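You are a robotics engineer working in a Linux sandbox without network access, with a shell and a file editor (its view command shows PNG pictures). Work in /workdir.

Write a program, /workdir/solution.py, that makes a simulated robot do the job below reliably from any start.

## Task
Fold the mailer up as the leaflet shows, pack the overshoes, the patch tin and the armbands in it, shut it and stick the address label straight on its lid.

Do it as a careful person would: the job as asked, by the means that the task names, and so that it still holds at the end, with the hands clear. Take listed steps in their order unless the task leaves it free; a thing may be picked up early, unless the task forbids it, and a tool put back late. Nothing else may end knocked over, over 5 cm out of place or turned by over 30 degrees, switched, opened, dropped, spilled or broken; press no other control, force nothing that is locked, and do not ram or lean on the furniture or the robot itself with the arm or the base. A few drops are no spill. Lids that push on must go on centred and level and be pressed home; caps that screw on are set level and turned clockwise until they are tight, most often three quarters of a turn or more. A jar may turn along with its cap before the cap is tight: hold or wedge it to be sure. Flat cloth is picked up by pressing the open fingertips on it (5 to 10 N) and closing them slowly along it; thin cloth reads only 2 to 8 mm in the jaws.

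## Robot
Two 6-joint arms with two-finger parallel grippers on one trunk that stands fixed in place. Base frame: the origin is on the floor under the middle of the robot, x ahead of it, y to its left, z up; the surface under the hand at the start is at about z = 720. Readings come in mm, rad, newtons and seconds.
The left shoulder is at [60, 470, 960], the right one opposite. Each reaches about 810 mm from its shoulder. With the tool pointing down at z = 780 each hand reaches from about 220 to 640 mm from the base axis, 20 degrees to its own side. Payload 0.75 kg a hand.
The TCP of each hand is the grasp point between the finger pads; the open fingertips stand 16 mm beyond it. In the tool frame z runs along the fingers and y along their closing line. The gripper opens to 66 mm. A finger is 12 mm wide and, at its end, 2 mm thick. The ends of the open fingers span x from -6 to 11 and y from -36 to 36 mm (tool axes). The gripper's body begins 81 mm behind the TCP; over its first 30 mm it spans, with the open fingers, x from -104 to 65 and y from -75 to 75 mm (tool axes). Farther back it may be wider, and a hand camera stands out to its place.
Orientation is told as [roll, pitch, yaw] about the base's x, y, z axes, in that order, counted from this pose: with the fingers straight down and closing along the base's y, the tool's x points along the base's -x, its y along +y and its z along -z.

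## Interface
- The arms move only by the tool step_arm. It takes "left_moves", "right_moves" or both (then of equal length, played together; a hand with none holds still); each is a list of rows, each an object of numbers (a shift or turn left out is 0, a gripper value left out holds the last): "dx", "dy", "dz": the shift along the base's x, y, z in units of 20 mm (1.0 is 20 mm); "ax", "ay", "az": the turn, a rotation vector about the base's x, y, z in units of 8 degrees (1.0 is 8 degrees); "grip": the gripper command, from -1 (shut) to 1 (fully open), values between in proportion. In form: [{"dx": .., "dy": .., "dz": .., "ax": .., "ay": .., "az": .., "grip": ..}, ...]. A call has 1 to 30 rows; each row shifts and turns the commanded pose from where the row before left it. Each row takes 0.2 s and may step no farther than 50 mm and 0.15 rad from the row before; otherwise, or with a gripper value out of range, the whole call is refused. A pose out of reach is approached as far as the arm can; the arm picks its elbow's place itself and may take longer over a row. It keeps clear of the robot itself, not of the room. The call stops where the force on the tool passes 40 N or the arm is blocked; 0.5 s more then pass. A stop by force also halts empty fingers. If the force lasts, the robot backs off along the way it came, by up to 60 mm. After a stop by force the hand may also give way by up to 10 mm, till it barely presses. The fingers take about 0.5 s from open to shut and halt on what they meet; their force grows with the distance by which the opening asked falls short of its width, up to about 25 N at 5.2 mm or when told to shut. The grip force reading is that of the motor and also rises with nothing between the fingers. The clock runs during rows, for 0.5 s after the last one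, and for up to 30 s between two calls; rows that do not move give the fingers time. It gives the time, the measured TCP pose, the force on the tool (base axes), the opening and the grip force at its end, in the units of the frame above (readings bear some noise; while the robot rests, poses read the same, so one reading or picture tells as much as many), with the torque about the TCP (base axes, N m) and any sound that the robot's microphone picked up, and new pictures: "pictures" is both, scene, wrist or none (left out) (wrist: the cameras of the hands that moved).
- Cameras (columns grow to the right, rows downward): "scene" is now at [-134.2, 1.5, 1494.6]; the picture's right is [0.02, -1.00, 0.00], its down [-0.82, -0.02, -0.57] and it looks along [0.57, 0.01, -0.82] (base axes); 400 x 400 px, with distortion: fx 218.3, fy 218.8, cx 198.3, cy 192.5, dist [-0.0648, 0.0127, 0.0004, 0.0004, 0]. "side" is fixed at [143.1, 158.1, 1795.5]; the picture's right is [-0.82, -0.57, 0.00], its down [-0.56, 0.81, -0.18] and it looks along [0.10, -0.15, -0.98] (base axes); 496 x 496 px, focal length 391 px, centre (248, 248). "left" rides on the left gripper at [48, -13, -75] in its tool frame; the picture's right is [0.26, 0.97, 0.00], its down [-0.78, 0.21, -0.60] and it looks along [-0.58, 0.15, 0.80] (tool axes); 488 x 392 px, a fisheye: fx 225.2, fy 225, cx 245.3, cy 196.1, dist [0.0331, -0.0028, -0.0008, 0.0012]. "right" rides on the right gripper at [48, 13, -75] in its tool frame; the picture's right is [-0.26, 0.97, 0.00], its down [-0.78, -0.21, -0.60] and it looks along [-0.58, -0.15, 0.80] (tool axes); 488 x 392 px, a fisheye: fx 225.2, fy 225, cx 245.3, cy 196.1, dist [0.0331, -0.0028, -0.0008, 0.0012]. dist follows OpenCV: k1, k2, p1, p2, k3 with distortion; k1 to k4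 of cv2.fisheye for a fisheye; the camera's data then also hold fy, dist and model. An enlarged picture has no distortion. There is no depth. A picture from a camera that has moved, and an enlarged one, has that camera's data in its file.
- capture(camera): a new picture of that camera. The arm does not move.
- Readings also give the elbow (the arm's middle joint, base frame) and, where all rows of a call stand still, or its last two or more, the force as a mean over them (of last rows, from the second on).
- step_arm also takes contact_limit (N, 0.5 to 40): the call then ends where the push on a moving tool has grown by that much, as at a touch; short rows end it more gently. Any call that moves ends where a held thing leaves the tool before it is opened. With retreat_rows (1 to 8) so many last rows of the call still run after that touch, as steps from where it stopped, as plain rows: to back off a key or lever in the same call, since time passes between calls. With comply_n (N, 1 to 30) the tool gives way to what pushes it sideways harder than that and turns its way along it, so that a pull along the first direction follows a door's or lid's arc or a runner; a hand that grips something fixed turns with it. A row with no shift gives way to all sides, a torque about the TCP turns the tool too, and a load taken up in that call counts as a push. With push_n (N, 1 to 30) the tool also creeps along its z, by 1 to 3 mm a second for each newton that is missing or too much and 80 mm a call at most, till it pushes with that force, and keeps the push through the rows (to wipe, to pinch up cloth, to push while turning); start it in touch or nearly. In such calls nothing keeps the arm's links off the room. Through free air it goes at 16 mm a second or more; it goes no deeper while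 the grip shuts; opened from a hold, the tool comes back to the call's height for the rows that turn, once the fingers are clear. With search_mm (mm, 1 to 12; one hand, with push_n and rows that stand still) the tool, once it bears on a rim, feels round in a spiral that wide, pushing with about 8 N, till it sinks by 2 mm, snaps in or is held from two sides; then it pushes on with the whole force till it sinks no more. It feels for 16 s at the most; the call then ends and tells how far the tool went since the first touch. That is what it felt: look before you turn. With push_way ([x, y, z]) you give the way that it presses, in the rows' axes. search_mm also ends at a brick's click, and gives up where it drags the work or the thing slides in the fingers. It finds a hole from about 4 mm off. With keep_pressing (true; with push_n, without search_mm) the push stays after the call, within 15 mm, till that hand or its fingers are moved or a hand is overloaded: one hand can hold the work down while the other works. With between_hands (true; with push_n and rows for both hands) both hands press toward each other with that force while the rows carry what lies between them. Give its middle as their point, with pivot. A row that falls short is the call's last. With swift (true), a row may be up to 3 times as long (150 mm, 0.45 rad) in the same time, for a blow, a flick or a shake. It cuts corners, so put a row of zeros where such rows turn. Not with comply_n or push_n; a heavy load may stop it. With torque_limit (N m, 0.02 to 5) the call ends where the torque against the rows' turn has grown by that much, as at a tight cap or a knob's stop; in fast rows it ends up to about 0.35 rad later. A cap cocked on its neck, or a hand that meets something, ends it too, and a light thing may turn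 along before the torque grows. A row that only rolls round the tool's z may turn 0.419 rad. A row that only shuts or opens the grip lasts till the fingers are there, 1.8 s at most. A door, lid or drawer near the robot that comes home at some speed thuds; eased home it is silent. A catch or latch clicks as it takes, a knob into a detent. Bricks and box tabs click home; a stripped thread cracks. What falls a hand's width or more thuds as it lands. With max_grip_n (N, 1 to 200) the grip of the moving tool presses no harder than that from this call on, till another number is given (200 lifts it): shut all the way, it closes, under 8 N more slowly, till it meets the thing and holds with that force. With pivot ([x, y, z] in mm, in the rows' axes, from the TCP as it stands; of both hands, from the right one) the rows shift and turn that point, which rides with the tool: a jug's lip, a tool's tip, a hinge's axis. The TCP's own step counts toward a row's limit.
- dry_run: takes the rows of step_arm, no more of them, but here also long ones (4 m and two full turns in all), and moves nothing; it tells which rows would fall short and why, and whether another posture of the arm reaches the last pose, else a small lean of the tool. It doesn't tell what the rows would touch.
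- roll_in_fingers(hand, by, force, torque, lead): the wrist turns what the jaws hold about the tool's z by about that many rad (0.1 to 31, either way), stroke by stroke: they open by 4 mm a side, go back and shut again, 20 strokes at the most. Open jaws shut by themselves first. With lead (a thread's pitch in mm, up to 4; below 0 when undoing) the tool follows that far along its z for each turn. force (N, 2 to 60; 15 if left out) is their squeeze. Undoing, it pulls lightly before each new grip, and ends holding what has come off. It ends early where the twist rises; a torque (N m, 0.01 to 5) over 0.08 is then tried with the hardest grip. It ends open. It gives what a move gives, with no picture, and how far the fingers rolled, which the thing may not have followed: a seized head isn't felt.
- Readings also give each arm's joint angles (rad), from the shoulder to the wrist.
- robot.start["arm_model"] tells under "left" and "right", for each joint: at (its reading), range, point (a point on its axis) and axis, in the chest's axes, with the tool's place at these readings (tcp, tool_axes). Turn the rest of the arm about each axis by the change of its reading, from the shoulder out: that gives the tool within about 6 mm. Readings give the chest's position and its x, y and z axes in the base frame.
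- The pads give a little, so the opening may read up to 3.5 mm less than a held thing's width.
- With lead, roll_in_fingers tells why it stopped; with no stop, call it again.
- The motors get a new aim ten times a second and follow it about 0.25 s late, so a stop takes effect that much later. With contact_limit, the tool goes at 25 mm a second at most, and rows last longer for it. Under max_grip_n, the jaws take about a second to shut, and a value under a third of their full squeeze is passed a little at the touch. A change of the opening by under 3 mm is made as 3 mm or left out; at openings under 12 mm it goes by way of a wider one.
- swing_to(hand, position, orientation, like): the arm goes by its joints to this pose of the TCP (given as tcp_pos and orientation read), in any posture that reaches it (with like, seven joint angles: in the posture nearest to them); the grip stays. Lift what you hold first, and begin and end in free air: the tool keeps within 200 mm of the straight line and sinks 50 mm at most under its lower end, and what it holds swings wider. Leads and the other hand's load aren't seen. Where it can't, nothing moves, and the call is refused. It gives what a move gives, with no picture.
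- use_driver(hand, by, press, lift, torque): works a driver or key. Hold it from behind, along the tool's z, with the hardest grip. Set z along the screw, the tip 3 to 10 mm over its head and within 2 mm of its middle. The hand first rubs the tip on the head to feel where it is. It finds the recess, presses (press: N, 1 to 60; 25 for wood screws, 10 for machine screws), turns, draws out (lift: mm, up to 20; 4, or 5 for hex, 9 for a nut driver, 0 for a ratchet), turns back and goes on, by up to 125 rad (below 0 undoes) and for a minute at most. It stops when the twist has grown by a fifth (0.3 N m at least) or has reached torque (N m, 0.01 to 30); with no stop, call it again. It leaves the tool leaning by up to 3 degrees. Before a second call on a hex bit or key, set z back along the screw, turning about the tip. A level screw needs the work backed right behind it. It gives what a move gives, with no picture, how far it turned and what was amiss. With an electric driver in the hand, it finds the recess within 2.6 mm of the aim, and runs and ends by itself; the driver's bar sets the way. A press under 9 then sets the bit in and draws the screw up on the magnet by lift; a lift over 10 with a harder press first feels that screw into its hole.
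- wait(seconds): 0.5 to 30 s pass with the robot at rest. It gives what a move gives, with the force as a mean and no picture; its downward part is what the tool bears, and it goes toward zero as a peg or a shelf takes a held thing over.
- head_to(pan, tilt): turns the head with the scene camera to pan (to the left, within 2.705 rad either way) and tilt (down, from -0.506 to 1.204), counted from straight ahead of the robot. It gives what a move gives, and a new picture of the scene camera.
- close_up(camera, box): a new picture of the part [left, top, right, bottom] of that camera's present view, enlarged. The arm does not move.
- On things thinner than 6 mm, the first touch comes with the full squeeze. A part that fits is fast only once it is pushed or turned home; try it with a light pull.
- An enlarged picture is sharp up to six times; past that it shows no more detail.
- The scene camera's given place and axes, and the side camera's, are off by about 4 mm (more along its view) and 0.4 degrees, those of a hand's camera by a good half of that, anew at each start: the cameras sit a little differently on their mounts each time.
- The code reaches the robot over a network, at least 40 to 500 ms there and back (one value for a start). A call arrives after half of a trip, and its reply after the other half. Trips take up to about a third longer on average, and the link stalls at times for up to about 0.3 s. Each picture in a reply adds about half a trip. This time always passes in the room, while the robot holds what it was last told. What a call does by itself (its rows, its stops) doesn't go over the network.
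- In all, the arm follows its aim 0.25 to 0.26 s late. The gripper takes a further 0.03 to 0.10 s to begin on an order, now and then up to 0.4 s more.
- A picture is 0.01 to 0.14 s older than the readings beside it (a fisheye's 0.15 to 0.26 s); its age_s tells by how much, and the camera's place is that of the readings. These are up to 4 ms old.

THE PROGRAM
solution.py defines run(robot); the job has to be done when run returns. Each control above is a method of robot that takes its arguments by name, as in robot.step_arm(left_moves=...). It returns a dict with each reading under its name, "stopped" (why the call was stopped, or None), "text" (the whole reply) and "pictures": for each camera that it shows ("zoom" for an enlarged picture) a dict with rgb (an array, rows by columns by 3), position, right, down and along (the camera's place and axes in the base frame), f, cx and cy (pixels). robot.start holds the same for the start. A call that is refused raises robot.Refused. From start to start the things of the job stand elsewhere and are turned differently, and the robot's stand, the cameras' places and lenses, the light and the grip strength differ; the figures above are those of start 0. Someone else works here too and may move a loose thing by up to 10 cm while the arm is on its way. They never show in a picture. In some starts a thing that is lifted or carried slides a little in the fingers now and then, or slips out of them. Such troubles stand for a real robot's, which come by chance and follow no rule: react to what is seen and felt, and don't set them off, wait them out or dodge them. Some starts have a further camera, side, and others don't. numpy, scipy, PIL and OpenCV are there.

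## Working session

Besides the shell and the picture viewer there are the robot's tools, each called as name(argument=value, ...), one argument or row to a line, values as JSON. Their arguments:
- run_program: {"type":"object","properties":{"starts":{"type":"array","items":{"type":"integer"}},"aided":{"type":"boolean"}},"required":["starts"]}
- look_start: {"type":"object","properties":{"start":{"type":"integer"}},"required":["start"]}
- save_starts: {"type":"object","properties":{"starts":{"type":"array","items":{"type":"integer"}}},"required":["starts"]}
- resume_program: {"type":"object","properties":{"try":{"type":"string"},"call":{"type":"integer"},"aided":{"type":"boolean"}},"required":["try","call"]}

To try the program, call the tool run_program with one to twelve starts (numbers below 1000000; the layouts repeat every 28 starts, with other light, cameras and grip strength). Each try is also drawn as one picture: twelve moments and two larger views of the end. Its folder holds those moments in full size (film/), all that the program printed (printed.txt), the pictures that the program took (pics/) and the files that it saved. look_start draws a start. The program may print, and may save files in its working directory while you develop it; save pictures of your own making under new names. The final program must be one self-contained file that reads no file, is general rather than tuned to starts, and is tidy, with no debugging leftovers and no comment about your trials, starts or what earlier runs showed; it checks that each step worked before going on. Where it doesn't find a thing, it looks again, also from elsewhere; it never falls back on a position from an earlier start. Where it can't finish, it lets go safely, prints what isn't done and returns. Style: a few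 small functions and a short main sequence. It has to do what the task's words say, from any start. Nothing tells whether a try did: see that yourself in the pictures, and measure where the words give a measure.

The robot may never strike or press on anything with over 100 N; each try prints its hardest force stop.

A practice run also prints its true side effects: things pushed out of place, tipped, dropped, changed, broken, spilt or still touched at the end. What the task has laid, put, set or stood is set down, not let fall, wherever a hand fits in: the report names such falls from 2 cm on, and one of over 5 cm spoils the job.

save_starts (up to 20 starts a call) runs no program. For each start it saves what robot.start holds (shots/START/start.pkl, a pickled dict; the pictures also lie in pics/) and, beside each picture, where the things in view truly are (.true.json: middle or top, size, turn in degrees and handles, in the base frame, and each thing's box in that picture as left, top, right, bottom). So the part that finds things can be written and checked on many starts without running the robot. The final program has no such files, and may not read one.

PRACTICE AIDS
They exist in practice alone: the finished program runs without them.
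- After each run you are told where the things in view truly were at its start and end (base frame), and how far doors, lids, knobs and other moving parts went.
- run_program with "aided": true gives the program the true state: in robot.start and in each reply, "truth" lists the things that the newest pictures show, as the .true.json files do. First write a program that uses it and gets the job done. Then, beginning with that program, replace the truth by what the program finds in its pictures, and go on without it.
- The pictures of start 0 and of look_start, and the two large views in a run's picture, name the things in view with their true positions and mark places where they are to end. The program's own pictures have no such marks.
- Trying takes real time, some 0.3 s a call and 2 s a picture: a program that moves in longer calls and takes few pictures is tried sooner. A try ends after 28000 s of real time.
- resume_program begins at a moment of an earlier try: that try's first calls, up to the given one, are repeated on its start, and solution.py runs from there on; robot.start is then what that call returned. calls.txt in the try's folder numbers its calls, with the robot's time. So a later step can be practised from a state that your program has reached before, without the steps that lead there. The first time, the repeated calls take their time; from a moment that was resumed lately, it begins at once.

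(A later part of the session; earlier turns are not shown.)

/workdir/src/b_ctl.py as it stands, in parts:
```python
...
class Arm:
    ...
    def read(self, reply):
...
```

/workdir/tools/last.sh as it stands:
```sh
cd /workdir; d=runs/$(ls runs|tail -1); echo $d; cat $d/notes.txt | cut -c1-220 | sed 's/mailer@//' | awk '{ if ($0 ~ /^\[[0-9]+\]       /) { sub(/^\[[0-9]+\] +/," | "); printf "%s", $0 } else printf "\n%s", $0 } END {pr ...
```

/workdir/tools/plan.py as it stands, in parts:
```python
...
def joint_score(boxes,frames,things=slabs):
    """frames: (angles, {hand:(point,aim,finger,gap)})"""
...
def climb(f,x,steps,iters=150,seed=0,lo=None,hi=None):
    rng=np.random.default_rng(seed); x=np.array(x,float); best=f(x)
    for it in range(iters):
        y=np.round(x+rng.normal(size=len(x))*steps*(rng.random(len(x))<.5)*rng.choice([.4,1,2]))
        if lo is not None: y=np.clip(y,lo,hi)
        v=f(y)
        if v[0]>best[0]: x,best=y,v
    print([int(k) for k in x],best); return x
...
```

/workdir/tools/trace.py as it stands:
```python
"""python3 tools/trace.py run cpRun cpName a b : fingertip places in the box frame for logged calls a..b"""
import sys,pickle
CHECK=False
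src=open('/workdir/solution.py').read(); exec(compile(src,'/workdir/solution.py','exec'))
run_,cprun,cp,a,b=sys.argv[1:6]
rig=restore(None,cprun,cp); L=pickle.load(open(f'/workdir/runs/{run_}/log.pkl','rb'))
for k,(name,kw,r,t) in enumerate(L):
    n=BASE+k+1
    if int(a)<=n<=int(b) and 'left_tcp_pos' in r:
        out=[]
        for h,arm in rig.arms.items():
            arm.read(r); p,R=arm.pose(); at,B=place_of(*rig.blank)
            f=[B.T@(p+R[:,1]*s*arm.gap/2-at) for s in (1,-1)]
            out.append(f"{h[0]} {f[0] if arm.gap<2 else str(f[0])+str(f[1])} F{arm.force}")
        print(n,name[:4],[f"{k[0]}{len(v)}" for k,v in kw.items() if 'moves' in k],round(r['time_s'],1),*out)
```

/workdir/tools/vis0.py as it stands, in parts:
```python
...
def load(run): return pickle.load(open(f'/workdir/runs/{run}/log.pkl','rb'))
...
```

resume_program(
  try="029_start9",
  call=94,
  aided=true,
)

```text
start 9: the program ran to its end; ended at 202 s after 21 calls; force stops 0; side effects: none; picture: runs/033_start9/film.png
truly, at the start (base frame, mm): mailer middle [333.0, 29.0, 721.0], turned -91.0 degrees; overshoes middle [394.0, 490.0, 737.0], turned 93.0 degrees; mailer inside top [337.0, 29.0, 723.0], turned -91.0 degrees; patch tin middle [415.0, 392.0, 737.0], turned 9.0 degrees; armbands middle [418.0, 314.0, 737.0], turned 14.0 degrees; address label middle [368.0, -263.0, 795.0], turned -118.0 degrees; mailer front wall middle [247.0, 30.0, 721.0], turned to 0.0 degrees (shut 90.0, open 0.0); mailer right front ear middle [247.0, -83.0, 721.0], turned to -0.0 degrees (shut 90.0, open 0.0); small order board middle [408.0, 406.0, 724.0], turned 9.0 degrees; mailer right outer wall middle [331.0, -96.0, 721.0], turned to -0.0 degrees (shut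 90.0, open 0.0); mailer back wall middle [418.0, 29.0, 721.0], turned to -0.0 degrees (shut 90.0, open 0.0); mailer left front ear middle [250.0, 144.0, 721.0], turned to -0.0 degrees (shut 90.0, open 0.0); mailer left outer wall middle [334.0, 154.0, 721.0], turned to -0.0 degrees (shut 90.0, open 0.0); mailer right wall top middle [331.0, -130.0, 721.0], turned to 0.0 degrees (shut 90.0, open 0.0); mailer right back ear middle [416.0, -85.0, 721.0], turned to 0.0 degrees (shut 90.0, open 0.0); mailer left wall top middle [334.0, 189.0, 721.0], turned to 0.0 degrees (shut 90.0, open 0.0)
truly, at the end (base frame, mm): mailer middle [378.0, 24.0, 722.0], turned -90.0 degrees; overshoes middle [394.0, 490.0, 737.0], turned 93.0 degrees; mailer inside top [382.0, 24.0, 723.0], turned -90.0 degrees; patch tin middle [415.0, 392.0, 737.0], turned 9.0 degrees; armbands middle [418.0, 314.0, 737.0], turned 14.0 degrees; address label middle [368.0, -263.0, 795.0], turned -118.0 degrees; mailer left front ear middle [295.0, 138.0, 722.0], turned to 0.1 degrees (shut 90.0, open 0.0); mailer front wall middle [293.0, 25.0, 722.0], turned to 0.9 degrees (shut 90.0, open 0.0); mailer left outer wall middle [379.0, 149.0, 721.0], turned to -0.0 degrees (shut 90.0, open 0.0); mailer left wall top middle [379.0, 184.0, 722.0], turned to 0.6 degrees (shut 90.0, open 0.0); mailer left inner wall middle [379.0, 218.0, 722.0], turned to -0.0 degrees (shut 90.0, open 0.0); mailer left back ear middle [458.0, 138.0, 739.0], turned to 0.0 degrees (shut 90.0, open 0.0); mailer back wall middle [458.0, 24.0, 740.0], turned to 35.6 degrees (shut 90.0, open 0.0); label feeder middle [406.0, -283.0, 757.0], turned -118.0 degrees; mailer right front ear middle [294.0, -89.0, 722.0], turned to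 0.6 degrees (shut 90.0, open 0.0); mailer right inner wall middle [377.0, -170.0, 722.0], turned to -0.0 degrees (shut 90.0, open 0.0)
truly, parts that move: mailer front wall turns from 90 (shut) to 0 (open) degrees: 0 at the start, 0 to 0.9 on the way, 0.9 at the end; mailer right front ear turns from 90 (shut) to 0 (open) degrees: -0 at the start, -0 to 0.6 on the way, 0.6 at the end; mailer right outer wall turns from 90 (shut) to 0 (open) degrees: -0 at the start, -0 to 0.8 on the way, 0 at the end; mailer back wall turns from 90 (shut) to 0 (open) degrees: -0 at the start, -0 to 36 on the way, 35.6 at the end; mailer left front ear turns from 90 (shut) to 0 (open) degrees: -0 at the start, -0 to 0.1 on the way, 0.1 at the end; mailer left outer wall turns from 90 (shut) to 0 (open) degrees: -0 at the start, -0 to -0 on the way, -0 at the end; mailer right wall top turns from 90 (shut) to 0 (open) degrees: 0 at the start, 0 to 1 on the way, 0.7 at the end; mailer right back ear turns from 90 (shut) to 0 (open) degrees: 0 at the start, 0 to 0.1 on the way, 0.1 at the end
cp front1 115
Traceback (most recent call last):
  File "solution.py", line 1068, in run
    assert rig.angles['front']>25
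           ^^^^^^^^^^^^^^^^^^^^^^
AssertionError
```

```bash
cd /workdir && sh tools/last.sh | cut -c1-200
```

```text
runs/033_start9

[99]   CLEAR press:664<hold:682 {'R d405-R inner': 0, 'R d405-R top': 1, 'R d405-table': 2}
[101] look bawa=36 frwa=1 Rwato=1 [380.0, 29.0, 721.0],-90.0,0
[103]   CLEAR pry:719<raise_front_wall:770 {'L fish-R rail': 6}
[104] pried [  0.4 -81.5  32.9] [-2.2  2.4 -7.8] 62.3 | frwa=1 bawa=36 Rouwa=1 Rwato=1 [382.0, 30.0, 721.0],-90.0,0
[107] look frwa=1 bawa=36 Rouwa=1 Rwato=1 [382.0, 30.0, 721.0],-90.0,0
[109] up [ 50.8 -36.2  49.9] [-7.2  7.   3.6] 39.1 | bawa=36 frwa=1 Rouwa=1 Rwato=1 [382.0, 30.0, 721.0],-90.0,0
[115] look frwa=1 bawa=36 [378.0, 24.0, 722.0],-90.0,0
[115] CHECKPOINT front1
```

```bash
cd /workdir && python3 tools/trace.py 033_start9 029_start9 dragged 100 104 | cut -c1-150; python3 - <<'EOF'
import pickle
L=pickle.load(open('/workdir/runs/033_start9/log.pkl','rb'))
for n in (103,104):
    kw=L[n-95][1]
    print([(round(r['dx']*20,1),round(r['dz']*20,1)) for r in kw['left_moves']])
EOF
```

```text
100 step ['r5'] 170.4 r [7.4 6.6 5.8] F[ 2.6  1.2 18.4] l [   1.7 -114.2  113.3][  0.7 -52.9 124.2] F[ 2.6 -4.1 -4.2]
102 step ['l7'] 172.8 r [7.3 6.7 5.8] F[ 1.1 -0.6 18.9] l [  -2.1 -113.5    7.4][ -3.4 -52.2  17.9] F[-5.1 11.   5.6]
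103 step ['l8'] 175.1 r [7.4 7.1 5.7] F[ 0.2 -1.6 18.4] l [   2.2 -104.5    1.6][  1.8 -41.6  12.2] F[-18.6  19.9  16.1]
104 step ['l11'] 178.0 r [7.1 8.5 5.9] F[-0.1  0.5 17.8] l [ -1.8 -80.2  32.9][ -3.4 -18.8  43.4] F[-2.2  2.4 -7.8]
[(0.6, -3.6), (0.0, -3.3), (0.0, -3.3), (5.9, -0.5), (4.3, 0.2), (4.3, 0.2), (4.3, 0.2), (4.3, 0.2)]
[(1.2, 3.4), (1.2, 19.3), (-1.8, 0.7), (1.9, 5.6), (2.3, 6.1), (1.2, 3.7), (1.0, 3.5), (1.5, 3.3), (1.5, 3.3), (2.0, 3.1), (2.0, 3.1)]
```

```bash
cd /workdir && cat > /tmp/p1.py <<'EOF'
exec(open('/workdir/tools/plan.py').read())
import sys
boxes=[(382,45,-90),(382,-20,-90)]
yaw,fi=((-90,-1),(90,1))[int(sys.argv[1])]
def f(x):
    H=((x[3],x[4],6),tuple(x[:3]),0,0); R=(0,10,yaw)
    return joint_score(boxes,[({'back':37,'front':f},{'right':H,'left':((u,v,z),r,fi,g)}) for f,u,v,z,g,r in ((100,x[6],-42,48,40,(x[5],x[7],yaw)),(45,30,-80,40,62,R),(20,30,-105,18,62,R),(0,30,-124,0,62,R))])
climb(f,[102,36,-103,5,5,55,50,17],[6,4,8,3,3,4,5,2],300,lo=[60,10,-180,-5,-5,0,25,10],hi=[130,55,180,8,12,62,65,20])
EOF
python3 /tmp/p1.py 0 & python3 /tmp/p1.py 1; wait; cat tools/stiff.py | head -40
```

```text
[105, 36, -100, 3, 5, 58, 50, 14] (10.9, 'L rail-deck3')
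[105, 36, -100, 5, 12, 58, 60, 14] (10.9, 'L rail-deck3')
import pickle,numpy as np,glob
exec(open('tools/plan.py').read())
np.set_printoptions(precision=2,suppress=True)
rows=[]
for f in sorted(glob.glob('runs/*/log.pkl')):
  try: L=pickle.load(open(f,'rb'))
  except Exception: continue
  prev=None
  for e in L:
    n,kw,r=e[:3]
    if n!='step_arm':
        if n in('swing_to',): prev=None
        continue
    cur={}
    for h in SIDE:
        told=np.delete(r[h+'_joint angles'],2); Rm=Rotation.from_euler('xyz',r[h+'_orientation']).as_matrix()@DOWN
        q=joints_for(h,np.array(r[h+'_tcp_pos']),Rm,told)
        if q is None: continue
        tcp,R,pts,ax=chain(h,q)
        cur[h]=(q,(np.cross(ax,tcp-pts)@np.array(r[h+'_force']))/1000+ax@np.array(r[h+'_ft_torque']),tcp,R)
        if prev and h in prev and h+'_moves' in kw and not r['stopped'] and 'out of reach' not in r['text'] and abs(q[4])>0.4:
            p,R0=prev[h][2:]
            for row in kw[h+'_moves']:
                p=p+20*vec(*[row.get(k,0) for k in ('dx','dy','dz')]); R0=turn(np.radians(8*vec(*[row.get(k,0) for k in ('ax','ay','az')])))@R0
            qc=joints_for(h,p,R0,q)
            if qc is not None and np.abs(qc-prev[h][0]).max()<0.1: rows.append(np.r_[np.degrees(qc-q),cur[h][1]-prev[h][1],cur[h][1]])
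    prev=cur
A=np.array(rows); print(len(A))
for j in range(6):
    k=least_squares(lambda k:A[:,j]*k-A[:,6+j],[-1.],loss='soft_l1',f_scale=0.1).x[0]
    print(j,'Nm/deg',round(k,3),'Nm/rad',round(k*57.3),'mad',np.median(np.abs(A[:,j]*k-A[:,6+j])).round(3),'signal',np.std(A[:,6+j]).round(2),'tau pct',np.percentile(A[:,12+j],[10,25,75,90]))
```

```bash
cd /workdir && ls && wc -l src/*.py tools/*
```

```text
pics
runs
shots
solution.py
src
start0
tools
   91 src/a_kin.py
  191 src/b_ctl.py
  285 src/c_vis.py
  152 src/d_box.py
  173 src/dev.py
  171 src/e_fold.py
    9 src/exp.py
   42 tools/fake.py
    1 tools/last.sh
   26 tools/layouts.py
   81 tools/lib0.py
    1 tools/mk.sh
   14 tools/mont.py
  174 tools/plan.py
   31 tools/stiff.py
   15 tools/trace.py
    6 tools/truth.py
   87 tools/vis0.py
 1550 total
```

```bash
cd /workdir && cat src/a_kin.py src/b_ctl.py
```

```text
import cv2
import numpy as np
from scipy.ndimage import map_coordinates
from scipy.optimize import least_squares
from scipy.spatial.transform import Rotation

# ---------------------------------------------------------------- kinematics

SIDE = {"right": 1, "left": -1}
DOWN = np.diag([-1.0, 1.0, -1.0])                       # tool axes with the fingers straight down
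FLANGE = np.array([[0, 0, 1], [0, 1, 0], [-1, 0, 0.0]])  # tool axes in the last link's axes
TIP = np.array([3.8, 0.0, 16.0])                        # middle of the fingers' ends, from the TCP
HAND = 199.7                                            # wrist to TCP
LIMITS = np.array([[-3.0, -1.75, 0.7, -3.0, 0.2, -3.0], [3.0, 1.18, 3.05, 3.0, 2.14, 3.0]])
FRICTION = np.radians([0.18, 1.08, 0.56, 0.25, 0.25, 0.2])  # how far each joint trails its command
TABLE = 720.0


class Trouble(Exception):
    """A step could not be done."""


def vec(*a):
    return np.array(a, float)


def unit(v):
    return v / (np.linalg.norm(v, axis=-1, keepdims=True) + 1e-12)


def rot_x(a):
    c, s = np.cos(a), np.sin(a)
    return np.array([[1, 0, 0], [0, c, -s], [0, s, c]])


def rot_y(a):
    c, s = np.cos(a), np.sin(a)
    return np.array([[c, 0, s], [0, 1, 0], [-s, 0, c]])


def rot_z(a):
    c, s = np.cos(a), np.sin(a)
    return np.array([[c, -s, 0], [s, c, 0], [0, 0, 1]])


def turn(w):
    return cv2.Rodrigues(np.asarray(w, float))[0]


def turn_of(R):
    return Rotation.from_matrix(R).as_rotvec()


def tool(toward=0.0, lean=0.0, yaw=None):
    """Tool axes: fingers down, turned by yaw, then leant so that they point toward an azimuth (degrees)."""
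    a = np.radians(toward)
    return turn(np.radians(lean) * vec(np.sin(a), -np.cos(a), 0)) @ rot_z(a if yaw is None else np.radians(yaw)) @ DOWN


def chain(hand, q):
    """TCP, tool axes, and the points and axes of the joints."""
    s = SIDE[hand]
    shoulder = vec(60, -470 * s, 960)
    waist = rot_z(s * q[0])
    elbow = shoulder + waist @ rot_y(q[1]) @ vec(60, 0, 300)
    fore = waist @ rot_y(q[1] + q[2] - np.pi / 2)
    wrist = elbow + 300 * fore[:, 0]
    rolled = fore @ rot_x(s * q[3])
    last = rolled @ rot_y(q[4]) @ rot_x(s * q[5])
    points = np.array([shoulder, shoulder, elbow, wrist, wrist, wrist])
    axes = np.array([s * waist[:, 2], waist[:, 1], waist[:, 1], s * fore[:, 0], rolled[:, 1], s * last[:, 0]])
    return wrist + HAND * last[:, 0], last @ FLANGE, points, axes


def joints_for(hand, tcp, R, near=None):
    """Joint angles for a TCP pose, with the wrist as in 'near' or else bent forward; None if the arm is too short."""
    s = SIDE[hand]
    last = R @ FLANGE.T
    w = tcp - HAND * last[:, 0] - vec(60, -470 * s, 960)
    a, r, upper, bend = np.arctan2(w[1], w[0]), np.hypot(w[0], w[1]), np.hypot(60, 300), np.arctan2(60, 300)
    d = np.hypot(r, w[2])
    if d > upper + 299:
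        return None
    q2 = np.pi / 2 - np.arctan2(w[2], r) - np.arccos((upper**2 + d * d - 300**2) / (2 * upper * d)) - bend
    q3 = np.pi - np.arccos((upper**2 + 300**2 - d * d) / (2 * upper * 300)) + bend
    M = (rot_z(a) @ rot_y(q2 + q3 - np.pi / 2)).T @ last
    both = [vec(s * a, q2, q3, s * np.arctan2(g * M[1, 0], -g * M[2, 0]), g * np.arccos(np.clip(M[0, 0], -1, 1)),
                s * np.arctan2(g * M[0, 1], g * M[0, 2])) for g in (1, -1)]
    return both[0] if near is None else min(both, key=lambda q: np.abs(q - near)[3:].sum())


# ---------------------------------------------------------------- moving the arms

class Arm:
    """One arm: where its fingertips truly are, and what to command so that they get to a goal."""

    def __init__(self, hand, reply):
        self.hand = hand
        self.set_errors(np.zeros(18))
        self.opening = 66.0
        self.q = np.delete(reply[hand + "_joint angles"], 2)
        self.command = (reply[hand + "_tcp_pos"] + vec(0, 0, 4), DOWN)
        self.drift = np.zeros(6)        # what the joints' commands are off by, learned in free motion
        self.read(reply)
        self.aim = self.q
        self.goal = self.pose()

    def read(self, reply):
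        tcp = np.array(reply[self.hand + "_tcp_pos"])
        R = Rotation.from_euler("xyz", reply[self.hand + "_orientation"]).as_matrix() @ DOWN
        told = np.delete(reply[self.hand + "_joint angles"], 2)
        fine = joints_for(self.hand, tcp, R, told)
        self.q = told if fine is None or np.abs(fine - told).max() > 0.02 else fine
        self.gap = reply[self.hand + "_opening"]
        self.force = np.array(reply[self.hand + "_force"])

    def set_errors(self, errors):
        """Joint offsets, shift and turn of the arm's foot, shift and turn of its camera (mm, degrees)."""
        self.offsets, self.mount = np.radians(errors[:6]), errors[12:]
        self.foot_turn = turn(np.radians(errors[9:12]))
        foot = vec(60, -470 * SIDE[self.hand], 960)
        self.foot_shift = errors[6:9] + foot - self.foot_turn @ foot

    def pose(self, q=None):
        """True place of the fingertips and true tool axes."""
        tcp, R = chain(self.hand, (self.q if q is None else q) + self.offsets)[:2]
        return self.foot_turn @ (tcp + R @ TIP) + self.foot_shift, self.foot_turn @ R

    def solve(self, p, R, near=None):
        """Joint readings that put the fingertips here, leant a little where the joints ask for it; None if out of reach."""
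        back = self.foot_turn.T
        q = joints_for(self.hand, back @ (p - R @ TIP - self.foot_shift), back @ R)
        if q is not None:
            q = q - self.offsets
            if np.all((q > LIMITS[0]) & (q < LIMITS[1])) and (near is None or np.abs(q - near).max() < 1.5):
                return q
        if near is None:
            out = unit((p - vec(60, -470 * SIDE[self.hand], 0)) * [1, 1, 0])
            near = q if q is not None else self.solve(p - 40 * out, R)

        def misfit(q):
            at, axes = self.pose(q)
            return np.r_[at - p, 10 * turn_of(axes @ R.T), 0.3 * (q - near)]

        if near is not None:
            fit = least_squares(misfit, np.clip(near, LIMITS[0] + 1e-3, LIMITS[1] - 1e-3), bounds=LIMITS, x_scale=0.1, max_nfev=25)
            if np.linalg.norm(fit.fun[:3]) < 1 and np.linalg.norm(fit.fun[3:6]) < 5:
                return fit.x

    def joints(self, pose, near=None):
        q = self.solve(*pose, near)
        if q is None:
            raise Trouble(f"the {self.hand} hand cannot reach {pose[0].round()}")
        return q

    def slack(self):
        """By how much each joint's command leads the joint."""
        told = joints_for(self.hand, *self.command, self.q)
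        return np.zeros(6) if told is None else told - self.q - self.drift

    def commands(self, path):
        """Command poses for a path of joint angles: each joint is led by its friction."""
        lead, before, out = np.clip(self.slack(), -FRICTION, FRICTION), self.q, []
        for q in path:
            lead = np.clip(lead + 12 * (q - before), -FRICTION, FRICTION)
            out.append(chain(self.hand, q + lead + self.drift)[:2])
            before = q
        self.lead, self.aim = lead, path[-1]
        return out

    def learn(self):
        """After a free motion: put what is left of the error down to the commands."""
        slack = self.slack()
        sliding = np.abs(self.lead) > 0.99 * FRICTION
        extra = np.where(sliding, slack - self.lead, slack - np.clip(slack, -FRICTION, FRICTION))
        self.drift += 0.8 * np.clip(extra, -0.03, 0.03)


def between(a, b, t):
    return a[0] + t * (b[0] - a[0]), turn(t * turn_of(b[1] @ a[1].T)) @ a[1]


def apart(a, b):
    return np.linalg.norm(b[0] - a[0]), np.linalg.norm(turn_of(b[1] @ a[1].T))


class Rig:
    """The robot, moved by true fingertip poses."""

    def __init__(self, robot):
        self.robot = robot
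        self.arms = {hand: Arm(hand, robot.start) for hand in SIDE}
        self.sounds = []

    def call(self, name, **args):
        reply = getattr(self.robot, name)(**args)
        if "left_tcp_pos" in reply:
            for arm in self.arms.values():
                arm.read(reply)
        return reply

    def play(self, paths, jaws={}, **args):
        """Send joint paths of equal length, one row for each point; jaws gives openings to reach on the way."""
        poses = {hand: self.arms[hand].commands(path) for hand, path in paths.items()}
        rows = {hand: [] for hand in paths}
        at = {hand: self.arms[hand].command for hand in paths}
        count = len(next(iter(poses.values())))
        for k in range(count):
            for hand, mm in jaws.items():
                self.arms[hand].opening += (mm - self.arms[hand].opening) / (count - k)
            gaps = [apart(at[hand], poses[hand][k]) for hand in paths]
            parts = int(max(max(d / 48, a / 0.145) for d, a in gaps)) + 1
            for hand in paths:
                shift, spin = poses[hand][k][0] - at[hand][0], turn_of(poses[hand][k][1] @ at[hand][1].T)
                values = np.r_[shift / 20 / parts, np.degrees(spin) / 8 / parts, self.arms[hand].opening / 33 - 1]
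                rows[hand] += [dict(zip(("dx", "dy", "dz", "ax", "ay", "az", "grip"), values.tolist()))] * parts
                at[hand] = poses[hand][k]
        for k in range(0, len(next(iter(rows.values()))), 30):
            reply = self.call("step_arm", **{hand + "_moves": r[k:k + 30] for hand, r in rows.items()}, **args)
            if reply["stopped"] or "out of reach" in reply["text"]:
                for hand in paths:
                    arm = self.arms[hand]
                    arm.command, arm.goal, arm.aim, arm.drift = chain(hand, arm.q)[:2], arm.pose(), arm.q, np.zeros(6)
                raise Trouble("the arm was stopped: " + str(reply["stopped"] or "out of reach"))
        for hand in paths:
            self.arms[hand].command = at[hand]
        return reply

    def move(self, step=20.0, free=True, jaws={}, **ways):
        """Move hands along straight lines through fingertip poses; each hand gets equally many."""
        ways = {hand: [self.arms[hand].goal] + (w if isinstance(w, list) else [w]) for hand, w in ways.items()}
        paths = {hand: [] for hand in ways}
        for k in range(1, len(next(iter(ways.values())))):
            gaps = [apart(w[k - 1], w[k]) for w in ways.values()]
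            n = int(max(max(d / step, a / min(0.13, step / 100)) for d, a in gaps)) + 1
            t = 0.0
            while t < 0.9999:
                now = {hand: (paths[hand] or [self.arms[hand].aim])[-1] for hand in ways}
                for part in (1 / n, 0.5 / n, 0.25 / n):
                    later = min(1.0, t + part)
                    then = {hand: self.arms[hand].joints(between(w[k - 1], w[k], later), now[hand]) for hand, w in ways.items()}
                    if max(np.abs(then[hand] - now[hand]).max() for hand in ways) < 0.2:
                        break
                t = later
                for hand in ways:
                    paths[hand].append(then[hand])
        reply = self.play(paths, jaws)
        for hand, w in ways.items():
            self.arms[hand].goal = w[-1]
            if free is True or (free and hand in free):
                self.arms[hand].learn()
        return reply

    def swing(self, **goals):
        """Move hands through free air by their joints, with the wrist in its usual posture."""
        ends = {hand: self.arms[hand].joints(goal) for hand, goal in goals.items()}
        n = int(max(np.max(np.abs(q - self.arms[hand].q) / [0.07, 0.07, 0.08, 0.13, 0.13, 0.13])
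                    for hand, q in ends.items())) + 1
        self.play({hand: list(np.linspace(self.arms[hand].q, q, n + 1)[1:]) for hand, q in ends.items()})
        for hand, goal in goals.items():
            self.arms[hand].goal = goal
            self.arms[hand].learn()

    def miss(self, hand):
        return self.arms[hand].pose()[0] - self.arms[hand].goal[0]

    def settle(self, *hands, within=1.0, tries=4):
        """Correct free hands until they are at their goals."""
        for _ in range(tries):
            off = [hand for hand in hands if np.linalg.norm(self.miss(hand)) > within]
            if not off:
                return
            self.move(**{hand: self.arms[hand].goal for hand in off})

    def grip(self, force=200, **openings):
        """Set the jaws' opening in mm and their greatest force, with the arms at rest."""
        for hand, mm in openings.items():
            self.arms[hand].opening = float(np.clip(mm, 0, 66))
        return self.call("step_arm", **{hand + "_moves": [{"grip": self.arms[hand].opening / 33 - 1}] * 2
                                        for hand in openings}, max_grip_n=force)
```

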